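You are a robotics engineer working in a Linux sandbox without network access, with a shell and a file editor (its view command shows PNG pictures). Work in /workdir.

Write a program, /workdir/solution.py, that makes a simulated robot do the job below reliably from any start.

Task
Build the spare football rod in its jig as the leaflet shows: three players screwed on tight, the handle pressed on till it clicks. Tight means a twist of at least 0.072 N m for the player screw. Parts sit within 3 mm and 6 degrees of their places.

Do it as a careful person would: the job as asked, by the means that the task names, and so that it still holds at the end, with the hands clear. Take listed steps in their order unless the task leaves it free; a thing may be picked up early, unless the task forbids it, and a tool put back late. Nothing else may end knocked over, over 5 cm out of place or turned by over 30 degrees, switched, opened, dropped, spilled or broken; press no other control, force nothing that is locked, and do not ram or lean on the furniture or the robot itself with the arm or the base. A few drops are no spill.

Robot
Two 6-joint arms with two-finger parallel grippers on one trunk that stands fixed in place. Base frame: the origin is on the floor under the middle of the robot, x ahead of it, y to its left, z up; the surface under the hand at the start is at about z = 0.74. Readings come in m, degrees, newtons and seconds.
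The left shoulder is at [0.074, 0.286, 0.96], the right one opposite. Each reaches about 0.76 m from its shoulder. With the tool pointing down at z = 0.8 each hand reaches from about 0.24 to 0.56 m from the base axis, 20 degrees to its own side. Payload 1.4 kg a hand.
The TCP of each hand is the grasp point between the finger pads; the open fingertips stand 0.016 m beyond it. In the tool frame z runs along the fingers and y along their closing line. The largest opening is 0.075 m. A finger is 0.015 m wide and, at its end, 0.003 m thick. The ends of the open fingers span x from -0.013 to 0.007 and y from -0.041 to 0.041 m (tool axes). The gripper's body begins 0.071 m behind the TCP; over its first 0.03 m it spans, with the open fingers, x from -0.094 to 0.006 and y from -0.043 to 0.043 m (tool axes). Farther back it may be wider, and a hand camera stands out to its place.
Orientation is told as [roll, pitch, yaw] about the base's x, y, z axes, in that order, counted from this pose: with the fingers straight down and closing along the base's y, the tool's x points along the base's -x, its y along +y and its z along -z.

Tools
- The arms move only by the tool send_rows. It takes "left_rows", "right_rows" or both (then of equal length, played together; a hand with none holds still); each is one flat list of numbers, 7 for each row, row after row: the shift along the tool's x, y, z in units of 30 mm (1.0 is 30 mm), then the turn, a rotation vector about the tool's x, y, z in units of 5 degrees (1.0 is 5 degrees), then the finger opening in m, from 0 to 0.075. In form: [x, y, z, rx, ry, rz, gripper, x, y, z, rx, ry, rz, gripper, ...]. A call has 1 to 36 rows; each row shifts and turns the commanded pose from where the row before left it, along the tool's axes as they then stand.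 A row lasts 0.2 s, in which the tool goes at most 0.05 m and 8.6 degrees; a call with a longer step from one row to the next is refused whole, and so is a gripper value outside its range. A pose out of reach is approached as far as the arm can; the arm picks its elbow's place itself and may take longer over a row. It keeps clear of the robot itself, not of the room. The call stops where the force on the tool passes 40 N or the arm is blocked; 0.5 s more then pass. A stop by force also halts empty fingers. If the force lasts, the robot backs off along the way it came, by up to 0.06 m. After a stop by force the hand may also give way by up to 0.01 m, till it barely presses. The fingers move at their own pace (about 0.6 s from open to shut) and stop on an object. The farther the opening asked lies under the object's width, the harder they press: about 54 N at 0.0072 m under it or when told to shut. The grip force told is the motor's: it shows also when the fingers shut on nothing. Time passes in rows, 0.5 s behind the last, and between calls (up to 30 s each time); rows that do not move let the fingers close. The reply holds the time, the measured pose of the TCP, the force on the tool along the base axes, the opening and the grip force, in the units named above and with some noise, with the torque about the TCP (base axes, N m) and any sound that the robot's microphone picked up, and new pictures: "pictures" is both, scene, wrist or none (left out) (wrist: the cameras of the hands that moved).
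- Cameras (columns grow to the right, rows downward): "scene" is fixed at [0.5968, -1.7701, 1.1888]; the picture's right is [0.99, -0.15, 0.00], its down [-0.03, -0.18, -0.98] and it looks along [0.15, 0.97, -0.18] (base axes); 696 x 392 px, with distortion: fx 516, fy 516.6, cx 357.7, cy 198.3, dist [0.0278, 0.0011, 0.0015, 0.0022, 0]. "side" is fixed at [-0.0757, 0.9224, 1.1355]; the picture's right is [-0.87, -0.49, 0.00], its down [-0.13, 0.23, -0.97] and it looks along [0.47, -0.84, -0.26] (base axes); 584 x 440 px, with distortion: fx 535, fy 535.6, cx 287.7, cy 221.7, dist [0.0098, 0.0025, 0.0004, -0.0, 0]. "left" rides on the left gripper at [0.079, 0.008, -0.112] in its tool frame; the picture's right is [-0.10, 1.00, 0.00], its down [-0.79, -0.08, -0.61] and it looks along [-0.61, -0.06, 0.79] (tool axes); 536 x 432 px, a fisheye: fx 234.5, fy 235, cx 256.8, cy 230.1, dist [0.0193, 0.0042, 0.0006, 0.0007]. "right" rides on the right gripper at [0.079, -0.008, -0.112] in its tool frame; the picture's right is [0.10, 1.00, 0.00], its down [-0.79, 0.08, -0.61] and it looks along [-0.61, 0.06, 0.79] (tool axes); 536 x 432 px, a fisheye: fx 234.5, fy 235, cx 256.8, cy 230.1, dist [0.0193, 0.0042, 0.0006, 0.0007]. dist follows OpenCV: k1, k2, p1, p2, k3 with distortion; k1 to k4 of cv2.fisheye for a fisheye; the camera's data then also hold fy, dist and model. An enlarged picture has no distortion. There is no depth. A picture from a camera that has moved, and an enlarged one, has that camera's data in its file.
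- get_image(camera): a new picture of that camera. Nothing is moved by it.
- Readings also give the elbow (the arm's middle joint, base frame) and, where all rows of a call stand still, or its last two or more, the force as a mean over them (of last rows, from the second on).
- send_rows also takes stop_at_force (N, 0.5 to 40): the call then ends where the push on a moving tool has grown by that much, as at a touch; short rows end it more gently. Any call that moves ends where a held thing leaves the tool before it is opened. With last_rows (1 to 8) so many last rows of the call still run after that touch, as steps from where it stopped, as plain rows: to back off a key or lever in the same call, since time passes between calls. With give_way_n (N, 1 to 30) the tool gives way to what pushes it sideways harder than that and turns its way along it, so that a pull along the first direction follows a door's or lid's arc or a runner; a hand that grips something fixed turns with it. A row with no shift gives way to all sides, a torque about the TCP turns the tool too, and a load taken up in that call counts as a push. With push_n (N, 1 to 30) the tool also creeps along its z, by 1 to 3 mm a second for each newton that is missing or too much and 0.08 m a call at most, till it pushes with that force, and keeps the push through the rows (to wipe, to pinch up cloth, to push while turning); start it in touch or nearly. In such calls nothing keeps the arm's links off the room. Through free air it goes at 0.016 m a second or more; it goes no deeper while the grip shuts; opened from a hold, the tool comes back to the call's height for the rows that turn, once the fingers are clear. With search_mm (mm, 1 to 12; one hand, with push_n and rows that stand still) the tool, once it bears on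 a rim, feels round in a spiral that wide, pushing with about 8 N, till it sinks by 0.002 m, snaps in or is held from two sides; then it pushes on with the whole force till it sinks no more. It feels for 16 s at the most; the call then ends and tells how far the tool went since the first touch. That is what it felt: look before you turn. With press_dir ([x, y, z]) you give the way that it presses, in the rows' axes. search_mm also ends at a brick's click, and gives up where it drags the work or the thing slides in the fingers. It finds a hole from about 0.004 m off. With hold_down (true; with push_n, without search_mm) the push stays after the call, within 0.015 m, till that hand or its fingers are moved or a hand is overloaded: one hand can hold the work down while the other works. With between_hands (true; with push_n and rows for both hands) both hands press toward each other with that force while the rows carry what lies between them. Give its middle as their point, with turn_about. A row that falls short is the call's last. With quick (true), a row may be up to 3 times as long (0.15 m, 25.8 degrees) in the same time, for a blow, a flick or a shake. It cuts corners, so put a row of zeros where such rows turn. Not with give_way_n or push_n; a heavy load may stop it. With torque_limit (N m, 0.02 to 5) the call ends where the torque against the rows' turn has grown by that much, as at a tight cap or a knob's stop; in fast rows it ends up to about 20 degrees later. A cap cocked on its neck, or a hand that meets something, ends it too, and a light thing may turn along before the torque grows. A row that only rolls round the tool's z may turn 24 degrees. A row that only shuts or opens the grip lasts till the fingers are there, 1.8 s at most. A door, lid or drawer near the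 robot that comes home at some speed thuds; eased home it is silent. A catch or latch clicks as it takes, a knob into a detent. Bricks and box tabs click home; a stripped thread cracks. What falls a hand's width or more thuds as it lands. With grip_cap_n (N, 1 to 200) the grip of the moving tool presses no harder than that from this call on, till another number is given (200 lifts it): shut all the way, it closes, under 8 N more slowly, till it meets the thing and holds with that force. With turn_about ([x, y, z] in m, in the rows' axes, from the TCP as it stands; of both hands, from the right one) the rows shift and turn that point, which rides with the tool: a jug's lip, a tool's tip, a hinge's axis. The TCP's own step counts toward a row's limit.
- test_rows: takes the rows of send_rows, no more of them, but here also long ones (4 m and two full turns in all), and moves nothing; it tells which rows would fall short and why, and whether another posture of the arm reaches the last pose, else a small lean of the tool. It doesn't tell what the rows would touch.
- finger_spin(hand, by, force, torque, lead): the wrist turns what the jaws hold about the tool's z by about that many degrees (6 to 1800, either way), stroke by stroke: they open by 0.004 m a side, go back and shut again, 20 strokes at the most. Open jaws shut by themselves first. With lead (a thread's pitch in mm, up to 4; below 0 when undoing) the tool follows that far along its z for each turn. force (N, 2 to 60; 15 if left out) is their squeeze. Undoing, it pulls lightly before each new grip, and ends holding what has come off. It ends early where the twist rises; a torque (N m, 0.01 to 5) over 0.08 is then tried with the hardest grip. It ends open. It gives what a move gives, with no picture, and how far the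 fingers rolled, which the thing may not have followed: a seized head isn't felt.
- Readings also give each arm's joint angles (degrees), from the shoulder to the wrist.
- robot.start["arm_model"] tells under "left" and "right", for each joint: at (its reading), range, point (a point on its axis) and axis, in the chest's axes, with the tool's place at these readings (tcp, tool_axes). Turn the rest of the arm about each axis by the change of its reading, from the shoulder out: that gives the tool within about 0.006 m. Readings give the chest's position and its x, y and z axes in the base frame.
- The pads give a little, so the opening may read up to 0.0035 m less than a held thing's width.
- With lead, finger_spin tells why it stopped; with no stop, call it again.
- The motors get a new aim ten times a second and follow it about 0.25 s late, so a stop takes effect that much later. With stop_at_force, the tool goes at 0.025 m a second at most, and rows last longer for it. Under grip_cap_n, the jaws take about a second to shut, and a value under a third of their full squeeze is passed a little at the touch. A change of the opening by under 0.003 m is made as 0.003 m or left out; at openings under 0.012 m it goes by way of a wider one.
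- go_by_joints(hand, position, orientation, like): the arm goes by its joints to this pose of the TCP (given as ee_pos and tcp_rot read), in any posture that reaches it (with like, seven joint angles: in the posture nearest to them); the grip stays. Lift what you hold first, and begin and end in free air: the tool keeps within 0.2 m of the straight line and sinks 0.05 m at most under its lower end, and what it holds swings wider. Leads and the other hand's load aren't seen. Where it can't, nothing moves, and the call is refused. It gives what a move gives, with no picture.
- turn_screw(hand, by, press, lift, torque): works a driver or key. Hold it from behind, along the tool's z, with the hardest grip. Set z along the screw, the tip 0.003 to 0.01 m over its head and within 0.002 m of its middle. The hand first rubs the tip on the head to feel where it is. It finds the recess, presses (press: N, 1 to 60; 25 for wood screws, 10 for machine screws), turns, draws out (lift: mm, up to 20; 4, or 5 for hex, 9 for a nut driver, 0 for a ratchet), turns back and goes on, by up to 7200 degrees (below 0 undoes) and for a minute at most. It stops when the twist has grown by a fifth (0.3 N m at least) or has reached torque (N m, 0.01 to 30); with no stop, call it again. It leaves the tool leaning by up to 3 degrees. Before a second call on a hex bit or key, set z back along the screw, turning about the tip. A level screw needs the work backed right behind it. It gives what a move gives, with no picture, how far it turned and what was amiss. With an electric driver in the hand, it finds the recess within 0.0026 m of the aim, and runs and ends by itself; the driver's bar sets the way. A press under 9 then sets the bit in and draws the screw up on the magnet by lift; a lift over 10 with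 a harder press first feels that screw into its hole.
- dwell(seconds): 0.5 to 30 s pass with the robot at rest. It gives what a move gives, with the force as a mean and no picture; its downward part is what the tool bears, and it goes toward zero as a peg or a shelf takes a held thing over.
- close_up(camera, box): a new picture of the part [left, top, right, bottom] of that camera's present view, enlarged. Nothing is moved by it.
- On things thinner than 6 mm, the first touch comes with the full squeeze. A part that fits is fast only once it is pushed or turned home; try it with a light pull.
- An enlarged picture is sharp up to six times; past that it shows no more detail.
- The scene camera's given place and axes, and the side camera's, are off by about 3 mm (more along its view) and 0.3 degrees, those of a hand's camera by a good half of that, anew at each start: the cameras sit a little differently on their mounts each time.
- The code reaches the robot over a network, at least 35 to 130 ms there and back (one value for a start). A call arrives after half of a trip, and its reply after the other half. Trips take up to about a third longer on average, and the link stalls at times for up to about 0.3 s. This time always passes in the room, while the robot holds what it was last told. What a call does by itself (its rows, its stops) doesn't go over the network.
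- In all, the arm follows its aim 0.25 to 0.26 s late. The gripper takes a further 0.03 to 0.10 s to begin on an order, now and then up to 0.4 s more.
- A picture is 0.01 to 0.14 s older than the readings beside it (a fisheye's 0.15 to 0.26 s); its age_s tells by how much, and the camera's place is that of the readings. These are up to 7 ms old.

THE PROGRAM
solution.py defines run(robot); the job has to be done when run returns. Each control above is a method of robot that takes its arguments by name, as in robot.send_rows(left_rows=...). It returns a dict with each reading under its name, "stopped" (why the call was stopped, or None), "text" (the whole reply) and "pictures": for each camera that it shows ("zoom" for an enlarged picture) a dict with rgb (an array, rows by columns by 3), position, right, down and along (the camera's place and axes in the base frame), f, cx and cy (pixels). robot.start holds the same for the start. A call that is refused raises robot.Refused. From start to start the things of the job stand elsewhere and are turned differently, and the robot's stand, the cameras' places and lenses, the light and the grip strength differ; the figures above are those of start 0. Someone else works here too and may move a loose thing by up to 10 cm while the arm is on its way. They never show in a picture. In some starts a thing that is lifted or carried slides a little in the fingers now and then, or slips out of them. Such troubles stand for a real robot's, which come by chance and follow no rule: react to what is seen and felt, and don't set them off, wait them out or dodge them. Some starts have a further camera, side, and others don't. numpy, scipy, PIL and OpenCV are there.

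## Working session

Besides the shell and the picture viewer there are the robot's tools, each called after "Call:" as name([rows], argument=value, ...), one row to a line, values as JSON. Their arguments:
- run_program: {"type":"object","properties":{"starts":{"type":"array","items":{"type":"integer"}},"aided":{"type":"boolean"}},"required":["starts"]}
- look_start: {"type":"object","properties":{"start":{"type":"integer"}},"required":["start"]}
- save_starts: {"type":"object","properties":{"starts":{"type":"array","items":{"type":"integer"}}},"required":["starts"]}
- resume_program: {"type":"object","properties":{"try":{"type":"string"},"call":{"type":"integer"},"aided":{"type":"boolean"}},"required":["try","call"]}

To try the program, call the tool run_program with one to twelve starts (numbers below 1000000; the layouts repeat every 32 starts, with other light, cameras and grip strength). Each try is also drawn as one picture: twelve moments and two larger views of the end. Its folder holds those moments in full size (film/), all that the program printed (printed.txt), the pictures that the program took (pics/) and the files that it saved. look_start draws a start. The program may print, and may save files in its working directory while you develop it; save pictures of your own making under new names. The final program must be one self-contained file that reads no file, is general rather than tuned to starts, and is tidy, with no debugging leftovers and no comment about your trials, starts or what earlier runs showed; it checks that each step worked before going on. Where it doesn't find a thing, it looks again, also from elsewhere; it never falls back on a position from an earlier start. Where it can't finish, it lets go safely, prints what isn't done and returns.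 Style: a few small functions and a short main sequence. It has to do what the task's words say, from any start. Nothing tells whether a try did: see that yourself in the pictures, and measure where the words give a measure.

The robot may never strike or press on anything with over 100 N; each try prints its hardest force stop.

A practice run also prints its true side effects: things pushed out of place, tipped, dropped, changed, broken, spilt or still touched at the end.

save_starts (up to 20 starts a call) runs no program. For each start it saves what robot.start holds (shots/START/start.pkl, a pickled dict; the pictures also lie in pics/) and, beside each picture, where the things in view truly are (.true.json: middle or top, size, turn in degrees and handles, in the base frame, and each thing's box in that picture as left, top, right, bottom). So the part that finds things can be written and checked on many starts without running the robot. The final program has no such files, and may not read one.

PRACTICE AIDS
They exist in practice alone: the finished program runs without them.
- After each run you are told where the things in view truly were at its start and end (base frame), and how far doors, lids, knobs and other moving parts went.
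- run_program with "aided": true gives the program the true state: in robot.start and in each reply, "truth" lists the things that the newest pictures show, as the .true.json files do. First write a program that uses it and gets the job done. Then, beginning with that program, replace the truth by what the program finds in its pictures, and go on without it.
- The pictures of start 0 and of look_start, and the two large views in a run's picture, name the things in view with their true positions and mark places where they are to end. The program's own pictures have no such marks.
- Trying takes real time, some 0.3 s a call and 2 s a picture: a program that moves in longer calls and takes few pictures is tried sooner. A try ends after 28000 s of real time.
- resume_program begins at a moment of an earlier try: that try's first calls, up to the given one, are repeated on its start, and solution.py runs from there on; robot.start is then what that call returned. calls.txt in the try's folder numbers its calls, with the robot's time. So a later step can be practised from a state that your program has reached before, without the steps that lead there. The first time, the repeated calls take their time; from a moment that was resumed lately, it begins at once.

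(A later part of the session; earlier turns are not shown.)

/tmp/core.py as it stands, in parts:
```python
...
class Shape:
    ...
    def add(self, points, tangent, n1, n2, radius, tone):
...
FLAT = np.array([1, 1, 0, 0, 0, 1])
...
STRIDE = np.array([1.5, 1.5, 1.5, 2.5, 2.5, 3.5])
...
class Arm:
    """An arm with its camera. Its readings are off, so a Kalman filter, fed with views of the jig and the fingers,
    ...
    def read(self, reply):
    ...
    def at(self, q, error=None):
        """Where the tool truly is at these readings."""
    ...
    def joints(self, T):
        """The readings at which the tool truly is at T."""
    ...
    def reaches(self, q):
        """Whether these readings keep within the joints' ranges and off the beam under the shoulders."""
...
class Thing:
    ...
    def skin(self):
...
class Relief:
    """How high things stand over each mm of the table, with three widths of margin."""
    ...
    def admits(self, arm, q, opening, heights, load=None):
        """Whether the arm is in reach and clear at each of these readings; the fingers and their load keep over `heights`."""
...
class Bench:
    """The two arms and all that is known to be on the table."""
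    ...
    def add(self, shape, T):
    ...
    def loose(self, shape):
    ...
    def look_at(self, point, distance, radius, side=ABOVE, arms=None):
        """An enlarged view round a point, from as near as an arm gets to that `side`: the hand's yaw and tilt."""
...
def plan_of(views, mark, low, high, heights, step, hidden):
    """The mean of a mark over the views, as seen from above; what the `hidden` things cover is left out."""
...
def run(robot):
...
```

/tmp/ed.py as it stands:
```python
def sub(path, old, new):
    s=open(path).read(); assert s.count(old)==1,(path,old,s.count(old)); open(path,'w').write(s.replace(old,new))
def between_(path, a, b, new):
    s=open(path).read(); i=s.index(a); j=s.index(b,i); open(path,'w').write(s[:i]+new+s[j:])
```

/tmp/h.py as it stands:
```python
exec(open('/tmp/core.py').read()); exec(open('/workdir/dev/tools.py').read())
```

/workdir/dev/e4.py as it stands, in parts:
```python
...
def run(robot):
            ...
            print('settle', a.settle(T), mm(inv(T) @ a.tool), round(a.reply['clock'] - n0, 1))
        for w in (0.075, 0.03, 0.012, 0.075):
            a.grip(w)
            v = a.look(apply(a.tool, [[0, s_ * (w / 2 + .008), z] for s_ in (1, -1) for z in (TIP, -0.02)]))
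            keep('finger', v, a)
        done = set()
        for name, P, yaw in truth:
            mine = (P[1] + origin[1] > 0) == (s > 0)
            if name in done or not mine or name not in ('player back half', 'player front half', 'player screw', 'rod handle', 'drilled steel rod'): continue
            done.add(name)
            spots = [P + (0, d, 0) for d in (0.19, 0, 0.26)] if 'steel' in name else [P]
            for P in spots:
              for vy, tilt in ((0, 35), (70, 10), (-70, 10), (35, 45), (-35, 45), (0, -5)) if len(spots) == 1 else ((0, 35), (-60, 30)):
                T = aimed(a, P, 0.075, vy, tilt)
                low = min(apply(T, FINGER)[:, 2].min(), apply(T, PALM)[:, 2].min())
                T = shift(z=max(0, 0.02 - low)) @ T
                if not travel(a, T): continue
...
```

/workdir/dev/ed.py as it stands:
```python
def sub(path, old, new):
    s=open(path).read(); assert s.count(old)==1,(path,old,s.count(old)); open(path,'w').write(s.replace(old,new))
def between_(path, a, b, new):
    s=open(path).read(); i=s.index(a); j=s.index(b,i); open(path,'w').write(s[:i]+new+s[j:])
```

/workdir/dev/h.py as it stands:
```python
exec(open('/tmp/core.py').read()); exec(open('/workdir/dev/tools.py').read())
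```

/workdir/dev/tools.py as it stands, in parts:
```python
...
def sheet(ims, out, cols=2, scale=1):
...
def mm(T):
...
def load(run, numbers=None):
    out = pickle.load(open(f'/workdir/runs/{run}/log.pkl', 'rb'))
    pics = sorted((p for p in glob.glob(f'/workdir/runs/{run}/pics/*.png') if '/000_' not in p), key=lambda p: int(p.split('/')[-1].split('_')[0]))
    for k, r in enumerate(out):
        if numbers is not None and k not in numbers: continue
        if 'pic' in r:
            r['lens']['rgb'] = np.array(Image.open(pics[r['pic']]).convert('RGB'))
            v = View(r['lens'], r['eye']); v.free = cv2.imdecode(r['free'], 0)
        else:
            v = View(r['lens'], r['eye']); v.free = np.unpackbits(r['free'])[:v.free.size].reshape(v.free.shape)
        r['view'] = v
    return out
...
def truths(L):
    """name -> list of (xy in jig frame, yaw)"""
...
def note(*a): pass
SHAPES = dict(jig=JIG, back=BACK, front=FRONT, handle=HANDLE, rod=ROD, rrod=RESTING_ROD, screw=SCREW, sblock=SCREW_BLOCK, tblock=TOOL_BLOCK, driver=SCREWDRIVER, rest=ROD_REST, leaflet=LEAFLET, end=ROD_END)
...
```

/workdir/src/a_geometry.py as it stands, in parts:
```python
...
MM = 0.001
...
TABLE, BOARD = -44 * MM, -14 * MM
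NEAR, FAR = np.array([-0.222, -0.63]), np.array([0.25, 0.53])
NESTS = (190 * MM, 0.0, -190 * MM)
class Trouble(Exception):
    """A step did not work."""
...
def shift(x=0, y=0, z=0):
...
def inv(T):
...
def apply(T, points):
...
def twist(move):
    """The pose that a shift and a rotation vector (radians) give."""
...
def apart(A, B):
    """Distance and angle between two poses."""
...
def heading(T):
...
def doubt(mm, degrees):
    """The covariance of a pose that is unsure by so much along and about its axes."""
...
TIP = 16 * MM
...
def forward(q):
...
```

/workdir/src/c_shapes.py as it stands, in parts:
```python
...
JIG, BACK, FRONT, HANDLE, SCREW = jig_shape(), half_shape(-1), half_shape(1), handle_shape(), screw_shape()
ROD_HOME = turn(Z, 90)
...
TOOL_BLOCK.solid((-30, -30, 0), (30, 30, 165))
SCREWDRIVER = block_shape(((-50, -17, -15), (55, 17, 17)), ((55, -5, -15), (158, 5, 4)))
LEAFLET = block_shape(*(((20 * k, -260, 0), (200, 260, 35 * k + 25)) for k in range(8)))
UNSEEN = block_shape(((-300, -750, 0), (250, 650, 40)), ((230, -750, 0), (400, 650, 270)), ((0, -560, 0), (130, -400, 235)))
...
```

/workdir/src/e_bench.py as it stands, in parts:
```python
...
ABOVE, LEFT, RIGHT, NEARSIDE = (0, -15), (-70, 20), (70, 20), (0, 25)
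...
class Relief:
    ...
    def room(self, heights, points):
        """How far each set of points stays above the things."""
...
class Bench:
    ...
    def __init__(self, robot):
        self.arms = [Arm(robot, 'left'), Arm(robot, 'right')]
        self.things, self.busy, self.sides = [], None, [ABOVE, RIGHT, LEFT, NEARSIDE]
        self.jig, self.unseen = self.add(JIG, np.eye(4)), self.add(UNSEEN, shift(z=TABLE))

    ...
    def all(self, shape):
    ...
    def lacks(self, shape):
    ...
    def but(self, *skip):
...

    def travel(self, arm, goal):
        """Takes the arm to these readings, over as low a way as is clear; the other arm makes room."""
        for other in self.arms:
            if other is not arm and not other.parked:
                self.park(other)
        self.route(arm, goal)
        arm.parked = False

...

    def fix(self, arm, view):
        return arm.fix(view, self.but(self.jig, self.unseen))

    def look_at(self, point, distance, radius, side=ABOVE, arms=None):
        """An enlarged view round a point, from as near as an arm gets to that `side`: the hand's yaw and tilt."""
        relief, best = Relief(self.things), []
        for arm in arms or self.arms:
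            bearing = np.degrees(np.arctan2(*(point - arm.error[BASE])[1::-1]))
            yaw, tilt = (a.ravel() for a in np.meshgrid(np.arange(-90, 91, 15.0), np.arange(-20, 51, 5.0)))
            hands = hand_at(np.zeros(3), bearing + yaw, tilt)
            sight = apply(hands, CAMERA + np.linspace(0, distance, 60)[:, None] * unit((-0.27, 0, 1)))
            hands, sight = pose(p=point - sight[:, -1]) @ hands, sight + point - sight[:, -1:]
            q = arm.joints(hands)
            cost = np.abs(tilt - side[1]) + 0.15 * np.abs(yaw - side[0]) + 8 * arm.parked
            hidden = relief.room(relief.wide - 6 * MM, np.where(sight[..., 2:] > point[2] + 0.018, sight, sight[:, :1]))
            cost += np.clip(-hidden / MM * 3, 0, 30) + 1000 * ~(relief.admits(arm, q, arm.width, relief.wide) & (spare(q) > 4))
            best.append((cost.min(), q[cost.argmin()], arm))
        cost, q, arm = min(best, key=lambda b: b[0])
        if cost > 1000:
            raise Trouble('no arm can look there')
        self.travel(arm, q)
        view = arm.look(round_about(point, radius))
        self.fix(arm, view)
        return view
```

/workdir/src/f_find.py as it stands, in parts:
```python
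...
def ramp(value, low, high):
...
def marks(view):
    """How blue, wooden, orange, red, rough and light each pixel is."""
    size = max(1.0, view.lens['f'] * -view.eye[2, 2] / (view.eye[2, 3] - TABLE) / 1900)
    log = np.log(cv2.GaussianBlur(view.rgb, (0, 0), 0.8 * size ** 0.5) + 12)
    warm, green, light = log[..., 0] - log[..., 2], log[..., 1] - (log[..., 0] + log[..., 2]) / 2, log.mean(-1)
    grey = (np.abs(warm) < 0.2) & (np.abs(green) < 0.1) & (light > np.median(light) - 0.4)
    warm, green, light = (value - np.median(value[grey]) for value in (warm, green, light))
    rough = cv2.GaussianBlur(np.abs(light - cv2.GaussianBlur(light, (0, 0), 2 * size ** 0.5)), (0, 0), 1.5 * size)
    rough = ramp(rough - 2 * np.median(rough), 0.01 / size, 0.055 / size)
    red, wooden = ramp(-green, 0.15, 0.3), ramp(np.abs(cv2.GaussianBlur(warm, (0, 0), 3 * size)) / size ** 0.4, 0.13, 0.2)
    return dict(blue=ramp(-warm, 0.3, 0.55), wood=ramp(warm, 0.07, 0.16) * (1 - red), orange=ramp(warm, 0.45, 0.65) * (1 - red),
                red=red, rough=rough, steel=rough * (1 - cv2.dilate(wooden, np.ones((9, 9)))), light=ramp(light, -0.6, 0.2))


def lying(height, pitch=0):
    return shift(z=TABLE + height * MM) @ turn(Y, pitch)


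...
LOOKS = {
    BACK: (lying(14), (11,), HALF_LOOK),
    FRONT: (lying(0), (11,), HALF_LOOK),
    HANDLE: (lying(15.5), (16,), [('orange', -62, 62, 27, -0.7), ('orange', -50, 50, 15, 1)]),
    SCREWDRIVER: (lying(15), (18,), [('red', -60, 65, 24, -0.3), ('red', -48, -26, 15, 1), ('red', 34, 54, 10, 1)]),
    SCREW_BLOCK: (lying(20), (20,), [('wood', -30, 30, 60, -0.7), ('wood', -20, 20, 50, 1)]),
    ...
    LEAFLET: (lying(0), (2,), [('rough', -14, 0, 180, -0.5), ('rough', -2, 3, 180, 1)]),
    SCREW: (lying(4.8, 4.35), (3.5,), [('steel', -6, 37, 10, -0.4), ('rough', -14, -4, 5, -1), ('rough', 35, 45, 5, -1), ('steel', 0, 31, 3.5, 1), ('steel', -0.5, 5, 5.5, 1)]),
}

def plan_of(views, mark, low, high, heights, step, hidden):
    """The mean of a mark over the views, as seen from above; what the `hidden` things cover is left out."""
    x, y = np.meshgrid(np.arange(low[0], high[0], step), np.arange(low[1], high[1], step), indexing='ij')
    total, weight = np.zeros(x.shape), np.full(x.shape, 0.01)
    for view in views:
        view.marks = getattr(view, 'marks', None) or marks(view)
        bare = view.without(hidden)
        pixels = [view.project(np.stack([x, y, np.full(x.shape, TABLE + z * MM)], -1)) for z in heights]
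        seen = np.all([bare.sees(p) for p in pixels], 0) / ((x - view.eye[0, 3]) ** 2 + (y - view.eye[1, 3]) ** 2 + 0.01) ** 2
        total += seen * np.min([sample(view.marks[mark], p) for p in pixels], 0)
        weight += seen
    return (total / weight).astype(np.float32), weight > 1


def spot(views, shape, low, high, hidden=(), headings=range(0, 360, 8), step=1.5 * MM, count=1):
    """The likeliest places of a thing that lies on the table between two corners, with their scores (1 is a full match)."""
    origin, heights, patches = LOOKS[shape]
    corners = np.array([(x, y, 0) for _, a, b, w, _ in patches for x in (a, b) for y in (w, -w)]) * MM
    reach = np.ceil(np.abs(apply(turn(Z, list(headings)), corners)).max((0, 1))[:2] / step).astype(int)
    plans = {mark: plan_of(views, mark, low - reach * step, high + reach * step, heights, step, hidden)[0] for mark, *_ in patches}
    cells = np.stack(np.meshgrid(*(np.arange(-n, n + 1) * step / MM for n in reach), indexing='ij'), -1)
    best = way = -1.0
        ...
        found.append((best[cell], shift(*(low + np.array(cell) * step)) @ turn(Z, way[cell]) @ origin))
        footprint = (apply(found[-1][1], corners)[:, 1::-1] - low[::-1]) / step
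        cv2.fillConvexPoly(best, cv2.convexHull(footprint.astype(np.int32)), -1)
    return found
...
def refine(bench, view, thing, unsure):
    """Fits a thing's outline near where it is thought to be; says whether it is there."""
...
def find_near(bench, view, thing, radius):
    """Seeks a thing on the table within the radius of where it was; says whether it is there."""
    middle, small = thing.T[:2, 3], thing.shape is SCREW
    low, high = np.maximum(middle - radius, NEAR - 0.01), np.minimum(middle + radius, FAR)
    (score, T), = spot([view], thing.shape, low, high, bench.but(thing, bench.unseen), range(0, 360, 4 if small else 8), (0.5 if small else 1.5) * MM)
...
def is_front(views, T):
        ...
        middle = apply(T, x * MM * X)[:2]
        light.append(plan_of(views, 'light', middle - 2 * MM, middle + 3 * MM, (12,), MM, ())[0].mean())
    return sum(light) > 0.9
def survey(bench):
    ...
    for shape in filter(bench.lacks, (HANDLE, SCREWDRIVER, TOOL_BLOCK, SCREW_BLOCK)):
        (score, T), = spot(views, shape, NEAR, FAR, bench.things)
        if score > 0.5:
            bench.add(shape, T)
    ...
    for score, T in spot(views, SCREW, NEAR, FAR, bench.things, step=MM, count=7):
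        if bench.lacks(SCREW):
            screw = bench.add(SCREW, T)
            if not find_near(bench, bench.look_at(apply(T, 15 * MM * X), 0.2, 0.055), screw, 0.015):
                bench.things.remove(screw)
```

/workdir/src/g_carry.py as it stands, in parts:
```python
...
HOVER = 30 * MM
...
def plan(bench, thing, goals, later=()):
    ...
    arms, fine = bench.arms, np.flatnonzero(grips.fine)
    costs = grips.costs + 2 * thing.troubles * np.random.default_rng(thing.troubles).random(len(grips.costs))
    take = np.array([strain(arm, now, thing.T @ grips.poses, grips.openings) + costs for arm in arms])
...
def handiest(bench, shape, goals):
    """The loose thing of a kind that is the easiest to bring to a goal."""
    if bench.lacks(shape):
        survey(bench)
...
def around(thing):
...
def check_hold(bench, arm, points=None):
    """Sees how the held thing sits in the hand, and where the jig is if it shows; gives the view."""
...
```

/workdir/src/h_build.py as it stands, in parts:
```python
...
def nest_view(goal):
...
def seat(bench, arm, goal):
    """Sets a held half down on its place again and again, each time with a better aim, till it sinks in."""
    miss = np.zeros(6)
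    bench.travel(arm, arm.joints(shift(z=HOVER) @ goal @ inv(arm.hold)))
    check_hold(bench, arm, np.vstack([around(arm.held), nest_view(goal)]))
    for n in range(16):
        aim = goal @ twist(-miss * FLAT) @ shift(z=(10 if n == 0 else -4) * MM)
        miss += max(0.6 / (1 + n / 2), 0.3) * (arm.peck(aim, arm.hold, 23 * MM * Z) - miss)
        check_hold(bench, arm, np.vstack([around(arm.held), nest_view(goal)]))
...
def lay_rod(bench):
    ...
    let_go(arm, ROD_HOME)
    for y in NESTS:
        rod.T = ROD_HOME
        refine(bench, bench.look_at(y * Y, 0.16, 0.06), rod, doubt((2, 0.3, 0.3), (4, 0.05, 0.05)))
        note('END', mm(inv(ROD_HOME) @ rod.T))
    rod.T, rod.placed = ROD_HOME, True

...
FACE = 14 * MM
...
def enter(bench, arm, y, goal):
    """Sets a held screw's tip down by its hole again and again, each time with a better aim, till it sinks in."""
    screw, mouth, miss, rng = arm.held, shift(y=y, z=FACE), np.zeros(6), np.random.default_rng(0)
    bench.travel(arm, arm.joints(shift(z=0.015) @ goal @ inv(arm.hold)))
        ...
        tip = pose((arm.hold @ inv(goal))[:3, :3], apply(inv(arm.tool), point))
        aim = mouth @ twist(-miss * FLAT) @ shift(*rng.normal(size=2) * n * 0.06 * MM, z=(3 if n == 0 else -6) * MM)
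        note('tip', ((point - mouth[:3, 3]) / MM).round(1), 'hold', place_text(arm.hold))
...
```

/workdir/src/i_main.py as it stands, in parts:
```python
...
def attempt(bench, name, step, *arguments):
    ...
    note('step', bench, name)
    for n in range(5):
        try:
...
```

View /tmp/a.png

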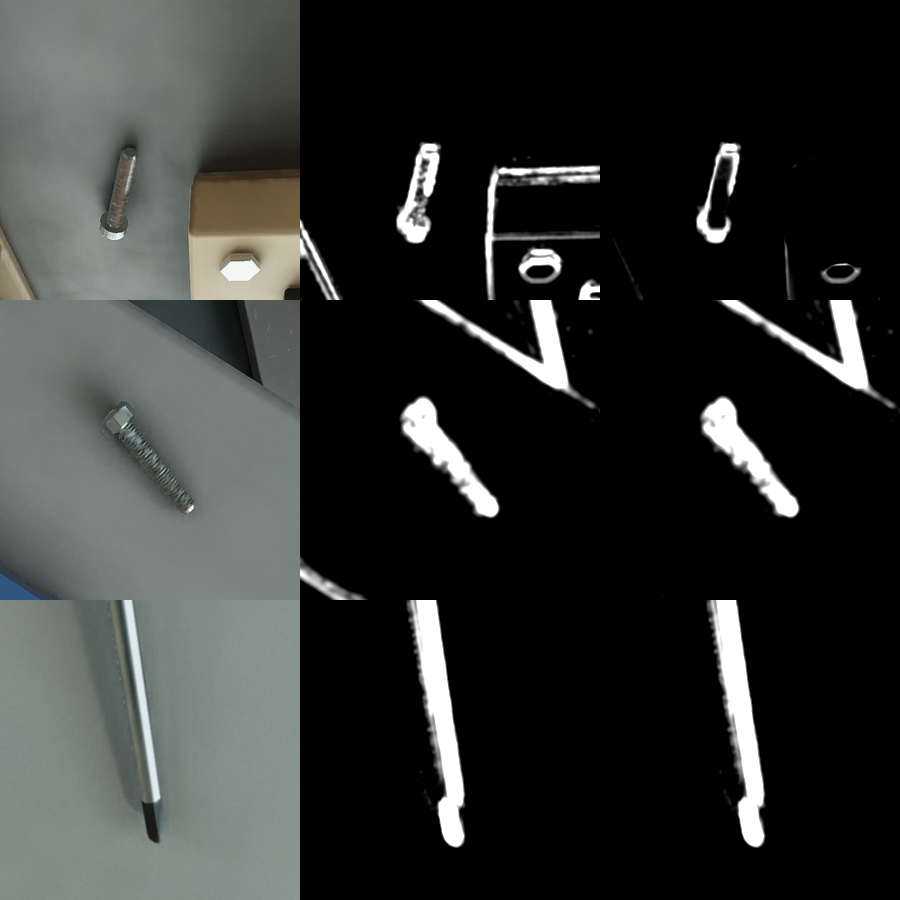

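```bash
cd /workdir; cat >> dev/tools.py <<'EOF'
def state(run, k):
    """The bench as it was before step k of a run."""
    s = pickle.loads(pickle.load(open(f'/workdir/runs/{run}/states.pkl', 'rb'))[k])
    bench = Bench.__new__(Bench); bench.unseen = bench.busy = None; bench.arms = []; bench.things = []; bench.sides = s['sides']
    shapes = dict(SHAPES, unseen=UNSEEN)
    for n, T, placed in s['things']:
        bench.add(shapes[n], T).placed = placed
        if n == 'unseen': bench.unseen = bench.things[-1]
    bench.jig = bench.things[0]
    for d in s['arms']:
        a = Arm.__new__(Arm); a.__dict__.update(d); a.held = None; bench.arms.append(a)
    return bench
def fake(bench):
    def follow(self, way, *a, **k): self.q = self.aim = np.atleast_2d(way)[-1]; print('  move', self.hand, len(way), self.q.round())
    Arm.follow = follow; Arm.look = lambda self, *a: None; Bench.fix = lambda *a: None
EOF
cat > /tmp/t2.py <<'EOF'
exec(open('/workdir/dev/h.py').read())
b=state('031_start10',12); fake(b)
print(b.sides,[(a.q.round(),a.parked,a.width) for a in b.arms])
_r=Bench.route
def route(self,arm,goal):
    print('route',arm.hand,arm.q.round(),goal.round(), apply(arm.at(goal),TIP*Z)); return _r(self,arm,goal)
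Bench.route=route
for x,y in ((-.16, -.55), (.02, -.58)):
    try: b.look_at(np.array([x,y,TABLE]),.3,.125,b.sides[0])
    except Trouble as e: print(e)
EOF
python3 /tmp/t2.py
```

```text
[(-70, 20), (0, 25), (0, -15), (70, 20)] [(array([ 55.,   0., 105.,  75.,   0.,  -0.]), True, 0.0207), (array([ 34.,  56.,  56.,  57., -46.,  75.]), False, 0.0207)]
route right [ 34.  56.  56.  57. -46.  75.] [-15.  15. 102.  57. -18.  87.] [-0.148 -0.497  0.108]
  move right 18 [-15.  15. 102.  57. -18.  87.]
route right [-15.  15. 102.  57. -18.  87.] [-19.  36.  72.  48.  -4.  17.] [-0.024 -0.548  0.108]
  move right 12 [-19.  36.  72.  48.  -4.  17.]
```

```bash
cd /workdir; cat > /tmp/t2.py <<'EOF'
exec(open('/workdir/dev/h.py').read())
b=state('031_start10',12); fake(b)
s=b.loose(SCREW)[0]; print(s.T[:3,3])
def route(self,arm,goal):
    print('route',arm.hand,arm.q.round(),goal.round(), apply(arm.at(goal),TIP*Z))
    relief=Relief(self.things)
    way=np.linspace(arm.q,goal,30)
    print(arm.reaches(way)*1, relief.admits(arm,way,arm.width,relief.wide)*1,sep='\n')
    if not arm.parked or goal[0]!=55: raise SystemExit
Bench.route=route
b.arms[1].parked=True
b.look_at(apply(s.T,s.skin().mean(0)),.22,.06)
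EOF
python3 /tmp/t2.py
```

```text
[ 0.245  0.53  -0.039]Traceback (most recent call last):
  File "/tmp/t2.py", line 12, in <module>
    b.look_at(apply(s.T,s.skin().mean(0)),.22,.06)
    ~~~~~~~~~^^^^^^^^^^^^^^^^^^^^^^^^^^^^^^^^^^^^^
  File "<string>", line 885, in look_at
Trouble: no arm can look there
```

```bash
cd /workdir; cat > /tmp/p3.py <<'EOF'
exec(open('/workdir/dev/ed.py').read())
p='src/f_find.py'
sub(p,"""    red, wooden = ramp(-green, 0.15, 0.3), ramp(np.abs(cv2.GaussianBlur(warm, (0, 0), 3 * size)) / size ** 0.4, 0.13, 0.2)
    return dict(blue=ramp(-warm, 0.3, 0.55), wood=ramp(warm, 0.07, 0.16) * (1 - red), orange=ramp(warm, 0.45, 0.65) * (1 - red),
                red=red, rough=rough, steel=rough * (1 - cv2.dilate(wooden, np.ones((9, 9)))), light=ramp(light, -0.6, 0.2))
""","""    red, disc = ramp(-green, 0.15, 0.3), lambda width: cv2.getStructuringElement(cv2.MORPH_ELLIPSE, (int(width * size) | 1,) * 2)
    coloured = cv2.dilate(cv2.erode(ramp(np.abs(warm), 0.11, 0.18), disc(11)), disc(19))
    return dict(blue=ramp(-warm, 0.3, 0.55), wood=ramp(warm, 0.07, 0.16) * (1 - red), orange=ramp(warm, 0.45, 0.65) * (1 - red),
                red=red, rough=rough, steel=cv2.morphologyEx(rough, cv2.MORPH_CLOSE, disc(6)) * (1 - coloured), light=ramp(light, -0.6, 0.2))
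""")
sub(p,"""    SCREW: (lying(4.8, 4.35), (3.5,), [('steel', -6, 37, 10, -0.4), ('rough', -14, -4, 5, -1), ('rough', 35, 45, 5, -1), ('steel', 0, 31, 3.5, 1), ('steel', -0.5, 5, 5.5, 1)]),
""","""    SCREW: (shift(x=-15 * MM) @ lying(4.8, 4.35), (3.5,), [('steel', -21, 22, 10, -0.4), ('rough', -29, -19, 5, -1), ('rough', 20, 30, 5, -1),
                                                           ('steel', -15, 16, 3.5, 1), ('steel', -15.5, -10, 5.5, 1)]),
""")
sub(p,"""    middle, small = thing.T[:2, 3], thing.shape is SCREW
""","""    middle, small = (thing.T @ inv(LOOKS[thing.shape][0]))[:2, 3], thing.shape is SCREW
""")
sub(p,"""        footprint = (apply(found[-1][1], corners)[:, 1::-1] - low[::-1]) / step
""","""        footprint = (apply(found[-1][1] @ inv(origin), corners)[:, 1::-1] - low[::-1]) / step
""")
EOF
python3 /tmp/p3.py; ./build.sh dev/hooks.py
cat > dev/t_screws.py <<'EOF'
exec(open('/workdir/dev/h.py').read())
import os
for run in sys.argv[1:]:
    txt=open(f'/workdir/runs/{run}/notes.txt').read()
    L=pickle.load(open(f'/workdir/runs/{run}/log.pkl','rb')); n1=int(txt[:txt.index('] STEP 1 ')].rsplit('[',1)[1]); n2=int(txt[:txt.index('] STEP 2 ')].rsplit('[',1)[1])
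    ks=[k for k,r in enumerate(L) if n1<r['n']<=n2]; L=load(run,ks); views=[]
    for k in ks:
        r=L[k]; v=r['view']; views.append(v)
    tr=truths([L[k] for k in ks])['player screw']
    b=state(run,2); things=[t for t in b.things if t.shape is not SCREW]
    out=[]
    for s,T in spot(views[:14],SCREW,NEAR,FAR,things,step=MM,count=7):
        p=apply(T,15*MM*X)[:2]; d=min(np.linalg.norm(p-t[0]) for t in tr)
        out.append('%.2f%s'%(s,'*' if d<.02 else '(%d,%d)'%tuple(p*1000)))
    close=[]
    for k in ks[14:]:
        it=[i for i in L[k]['items'] if i[0]=='near'][0]; v=L[k]['view']; v.eye=it[2]; m=apply(it[3],15*MM*X)[:2]
        (s,T),=spot([v],SCREW,m-.015,m+.015,things,range(0,360,4),.5*MM); p=apply(T,15*MM*X)[:2]; t=min(tr,key=lambda t:np.linalg.norm(p-t[0]))
        close.append('%.2f%s'%(s,'*%d'%((heading(T)-t[1]+90+180)%360-180) if np.linalg.norm(p-t[0])<.02 else ''))
    print(run,*out,'|',*close)
EOF
time python3 dev/t_screws.py 031_start0 031_start10
```

```text
031_start0 0.74* 0.63* 0.51(68,420) 0.45(13,400) 0.38* 0.31(42,410) 0.30* | 0.85*18 0.87*18 0.56
031_start10 0.77* 0.67* 0.55* 0.52(183,416) 0.47(200,-267) 0.45(147,405) 0.35(201,-278) | 0.81*18 0.39*-36 0.90*19 0.07 0.28 0.46 0.21
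real	0m14.160s
user	0m14.148s
sys	0m0.436s
```

```bash
cd /workdir; cat > /tmp/t2.py <<'EOF'
exec(open('/workdir/dev/h.py').read())
g=lambda a: np.repeat((np.clip(a,0,1)*255).astype(np.uint8)[...,None],3,2)
ims=[]
for run,ks,c in (('031_start10',[29],(.072,-.22)),('031_start10',range(14,28),(.072,-.22)),('031_start0',range(14,28),(-.207,-.272))):
    L=load(run,ks); views=[L[k]['view'] for k in ks]; b=state(run,2); things=[t for t in b.things if t.shape is not SCREW]
    c=np.array(c)
    for mark in ('light','rough','steel'):
        P,_=plan_of(views,mark,c-.05,c+.05,(3.5,),.33*MM,things if mark!='light' else ()); ims.append(g(P))
sheet(ims,'/tmp/a.png',3,1)
EOF
python3 /tmp/t2.py
```

```text
(no output)
```

View /tmp/a.png

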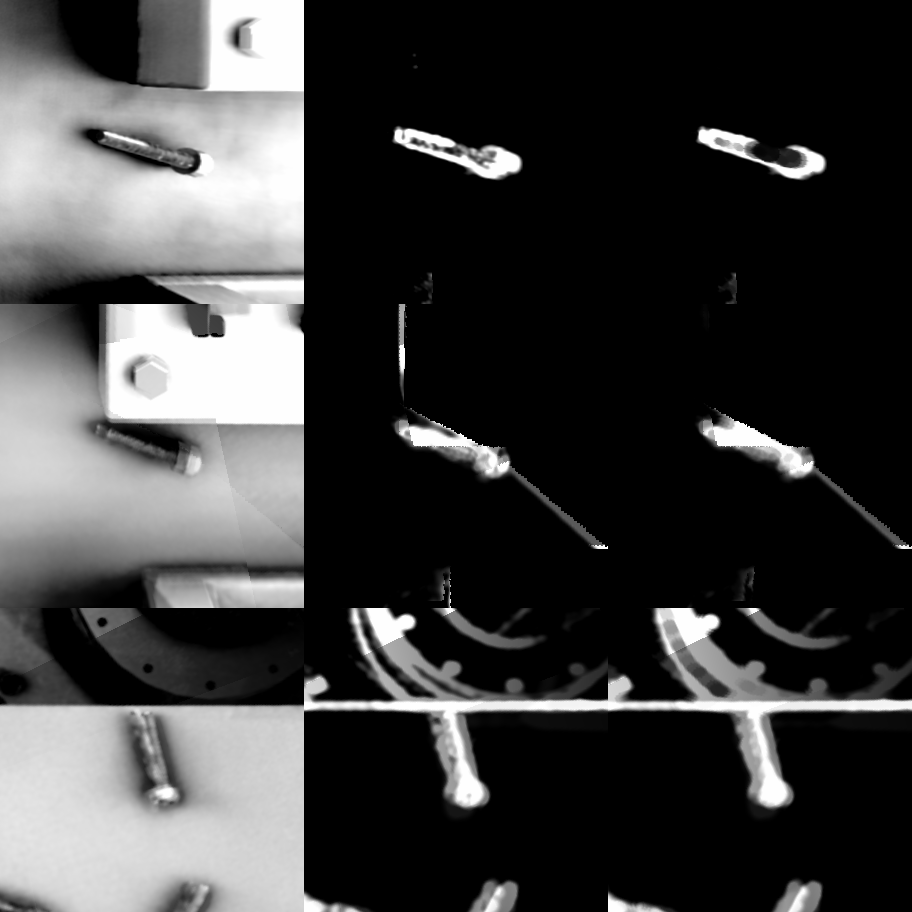

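```bash
cd /workdir; cat > /tmp/p3.py <<'EOF'
exec(open('/workdir/dev/ed.py').read())
p='src/f_find.py'
between_(p,"    red, disc = ramp(-green","def lying","""    red = ramp(-green, 0.15, 0.3)
    return dict(blue=ramp(-warm, 0.3, 0.55), wood=ramp(warm, 0.07, 0.16) * (1 - red), orange=ramp(warm, 0.45, 0.65) * (1 - red),
                red=red, rough=cv2.morphologyEx(rough, cv2.MORPH_CLOSE, np.ones((int(4 * size) | 1,) * 2)), light=ramp(light, -0.6, 0.2))


""")
s=open(p).read().replace("'steel'","'rough'"); open(p,'w').write(s)
sub(p,"""    return (total / weight).astype(np.float32), weight > 1
""","""    return (total / weight * (x > NEAR[0]) * (y > NEAR[1]) * (y < FAR[1])).astype(np.float32)
""")
sub(p,"heights, step, hidden)[0] for mark","heights, step, hidden) for mark")
sub(p,"(12,), MM, ())[0].mean())","(12,), MM, ()).mean())")
sub(p,"('red', 34, 54, 10, 1)]),","('red', 34, 54, 10, 1), ('rough', 62, 150, 3, 1)]),")
sub(p,"        (score, T), = spot(views, shape, NEAR, FAR, bench.things)\n","        (score, T), = spot(views, shape, NEAR, FAR, bench.things, range(0, 360, 3))\n")
sub('src/a_geometry.py',"np.array([-0.222, -0.63])","np.array([-0.22, -0.63])")
sub('src/c_shapes.py',"((55, -5, -15), (158, 5, 4))","((55, -7, -15), (160, 7, 4))")
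EOF
python3 /tmp/p3.py; ./build.sh dev/hooks.py
python3 - <<'EOF'
exec(open('/workdir/dev/ed.py').read())
sub('dev/t_screws.py',"    out=[]\n","""    things=[t for t in things if t.shape is not SCREWDRIVER]; (s,T),=spot(views[:14],SCREWDRIVER,NEAR,FAR,things,range(0,360,3)); things.append(Thing(SCREWDRIVER,T)); out=['driver %.2f %d'%(s,heading(T))]
""")
EOF
time python3 dev/t_screws.py 031_start0 031_start10
```

```text
031_start0 driver 0.75 21 0.73* 0.70* 0.62* 0.37(36,-379) 0.30* 0.28(-85,-295) 0.28* | 0.85*18 0.87*18 0.00
031_start10 driver 0.63 18 0.77* 0.67* 0.55* 0.46(200,-267) 0.38(-171,28) 0.34(201,-278) 0.34(37,-407) | 0.80*18 0.60*160 0.90*19 0.00 0.00 0.00 0.00
real	0m19.616s
user	0m19.672s
sys	0m0.532s
```

```bash
cd /workdir; cat > /tmp/p4.py <<'EOF'
exec(open('/workdir/dev/ed.py').read())
p='src/e_bench.py'
between_(p,"    def travel(self","    def fix(self",'''    def travel(self, arm, *goals):
        """Takes the arm to the first of these readings to which there is a clear way; the other arm makes room."""
        for other in self.arms:
            if other is not arm and not other.parked:
                self.park(other)
        self.route(arm, goals)
        arm.parked = False

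    def park(self, arm):
        self.route(arm, [np.array([55 * arm.side, 0, 105, 75, 0, 0.0])])
        arm.parked = True

    def route(self, arm, goals):
        relief, up = Relief(self.but(arm.held)), np.array([0, -1, 0, 0.5, 0, 0])
        load = apply(arm.hold, arm.held.skin()) if arm.held else None
        for goal, size in itertools.product(goals, (0, 2, 4, 7, 11, 16, 24, 34)):
            detours = size * (up + 0.45 * self.rng.normal(size=(24, 2, 6)) * (np.arange(24) > 0)[:, None, None])
            for detour in detours[:1 if size == 0 else None]:
                corners = [arm.q, *(detour + [arm.q, goal]), goal]
                way = np.vstack([np.linspace(a, b, int(np.abs((b - a) / STRIDE).max()) + 2)[1:] for a, b in zip(corners, corners[1:])])
                middle = np.minimum(*(apart(forward(way), forward(q))[0] for q in (arm.q, goal))) > 0.02
                if (relief.admits(arm, way[middle], arm.width, relief.wide, load).all()
                        and relief.admits(arm, way[:-1][~middle[:-1]][1:], arm.width, relief.tight, load).all()):
                    return arm.follow(np.vstack([way[1:-1:2], goal]))
        raise Trouble('no clear way was found')

''')
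sub(p,"""            best.append((cost.min(), q[cost.argmin()], arm))
""","""            best.append((cost.min(), q[np.argsort(cost)[:min(8, np.sum(cost < 1000))]], arm))
""")
sub(p,"""        self.travel(arm, q)
        view""","""        self.travel(arm, *q)
        view""")
sub(p,"""        self.things, self.busy, self.sides = [], None, [ABOVE, RIGHT, LEFT, NEARSIDE]
""","""        self.things, self.busy, self.sides, self.rng = [], None, [ABOVE, RIGHT, LEFT, NEARSIDE], np.random.default_rng(0)
""")
p='src/f_find.py'
sub(p,"""        if bench.lacks(SCREW):
            screw = bench.add(SCREW, T)
            if not find_near(bench, bench.look_at(apply(T, 15 * MM * X), 0.2, 0.055), screw, 0.015):
                bench.things.remove(screw)
""","""        screw = Thing(SCREW, T)
        if score > 0.25 and bench.lacks(SCREW) and find_near(bench, bench.look_at(apply(T, 15 * MM * X), 0.2, 0.055), screw, 0.02):
            bench.things.append(screw)
""")
p='src/g_carry.py'
sub(p,"np.random.default_rng(thing.troubles).random(len(grips.costs))","bench.rng.random(len(grips.costs))")
sub(p,'''    """The loose thing of a kind that is the easiest to bring to a goal."""
''','''    """The loose thing of a kind that is the easiest to bring to a goal. One that gave much trouble is sought afresh."""
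    bench.things = bench.but(*(thing for thing in bench.loose(shape) if thing.troubles > 2))
''')
p='src/h_build.py'
sub(p,"""    miss = np.zeros(6)
    bench.travel(arm, arm.joints(shift(z=HOVER) @ goal @ inv(arm.hold)))
    check_hold(bench, arm, np.vstack([around(arm.held), nest_view(goal)]))
    for n in range(16):
        aim = goal @ twist(-miss * FLAT) @ shift(z=(10 if n == 0 else -4) * MM)
""","""    miss = np.zeros(6)
    bench.travel(arm, arm.joints(shift(z=HOVER) @ goal @ inv(arm.hold)))
    check_hold(bench, arm, np.vstack([around(arm.held), nest_view(goal)]))
    for n in range(16):
        aim = goal @ twist(-miss * FLAT) @ shift(z=(10 if n == 0 else max(-4 - n, -10)) * MM)
""")
sub(p,"screw, mouth, miss, rng = arm.held, shift(y=y, z=FACE), np.zeros(6), np.random.default_rng(0)","screw, mouth, miss = arm.held, shift(y=y, z=FACE), np.zeros(6)")
sub(p,"shift(*rng.normal(size=2)","shift(*bench.rng.normal(size=2)")
sub(p,"""    for y in NESTS:
        rod.T = ROD_HOME
        refine(bench, bench.look_at(y * Y, 0.16, 0.06), rod, doubt((2, 0.3, 0.3), (4, 0.05, 0.05)))
        note('END', mm(inv(ROD_HOME) @ rod.T))
""","""    refine(bench, bench.look_at(NESTS[1] * Y, 0.16, 0.06), rod, doubt((2, 0.3, 0.3), (4, 0.05, 0.05)))
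    note('END', mm(inv(ROD_HOME) @ rod.T))
""")
sub('src/i_main.py',"for n in range(5):","for n in range(6):")
sub('dev/hooks.py',"bench.sides = s['sides']","bench.sides = s['sides']; bench.rng = np.random.default_rng(0)")
sub('dev/tools.py',"bench.sides = s['sides']","bench.sides = s['sides']; bench.rng = np.random.default_rng(0)")
EOF
python3 /tmp/p4.py; ./build.sh dev/hooks.py; python3 - <<'EOF'
exec(open('/workdir/dev/h.py').read())
b=state('031_start10',7); fake(b)
b.look_at(np.array([-.16,-.55,TABLE]),.3,.125)
EOF
```

```text
  move right 30 [-43.  41.  68.  77.  12.  44.]
```

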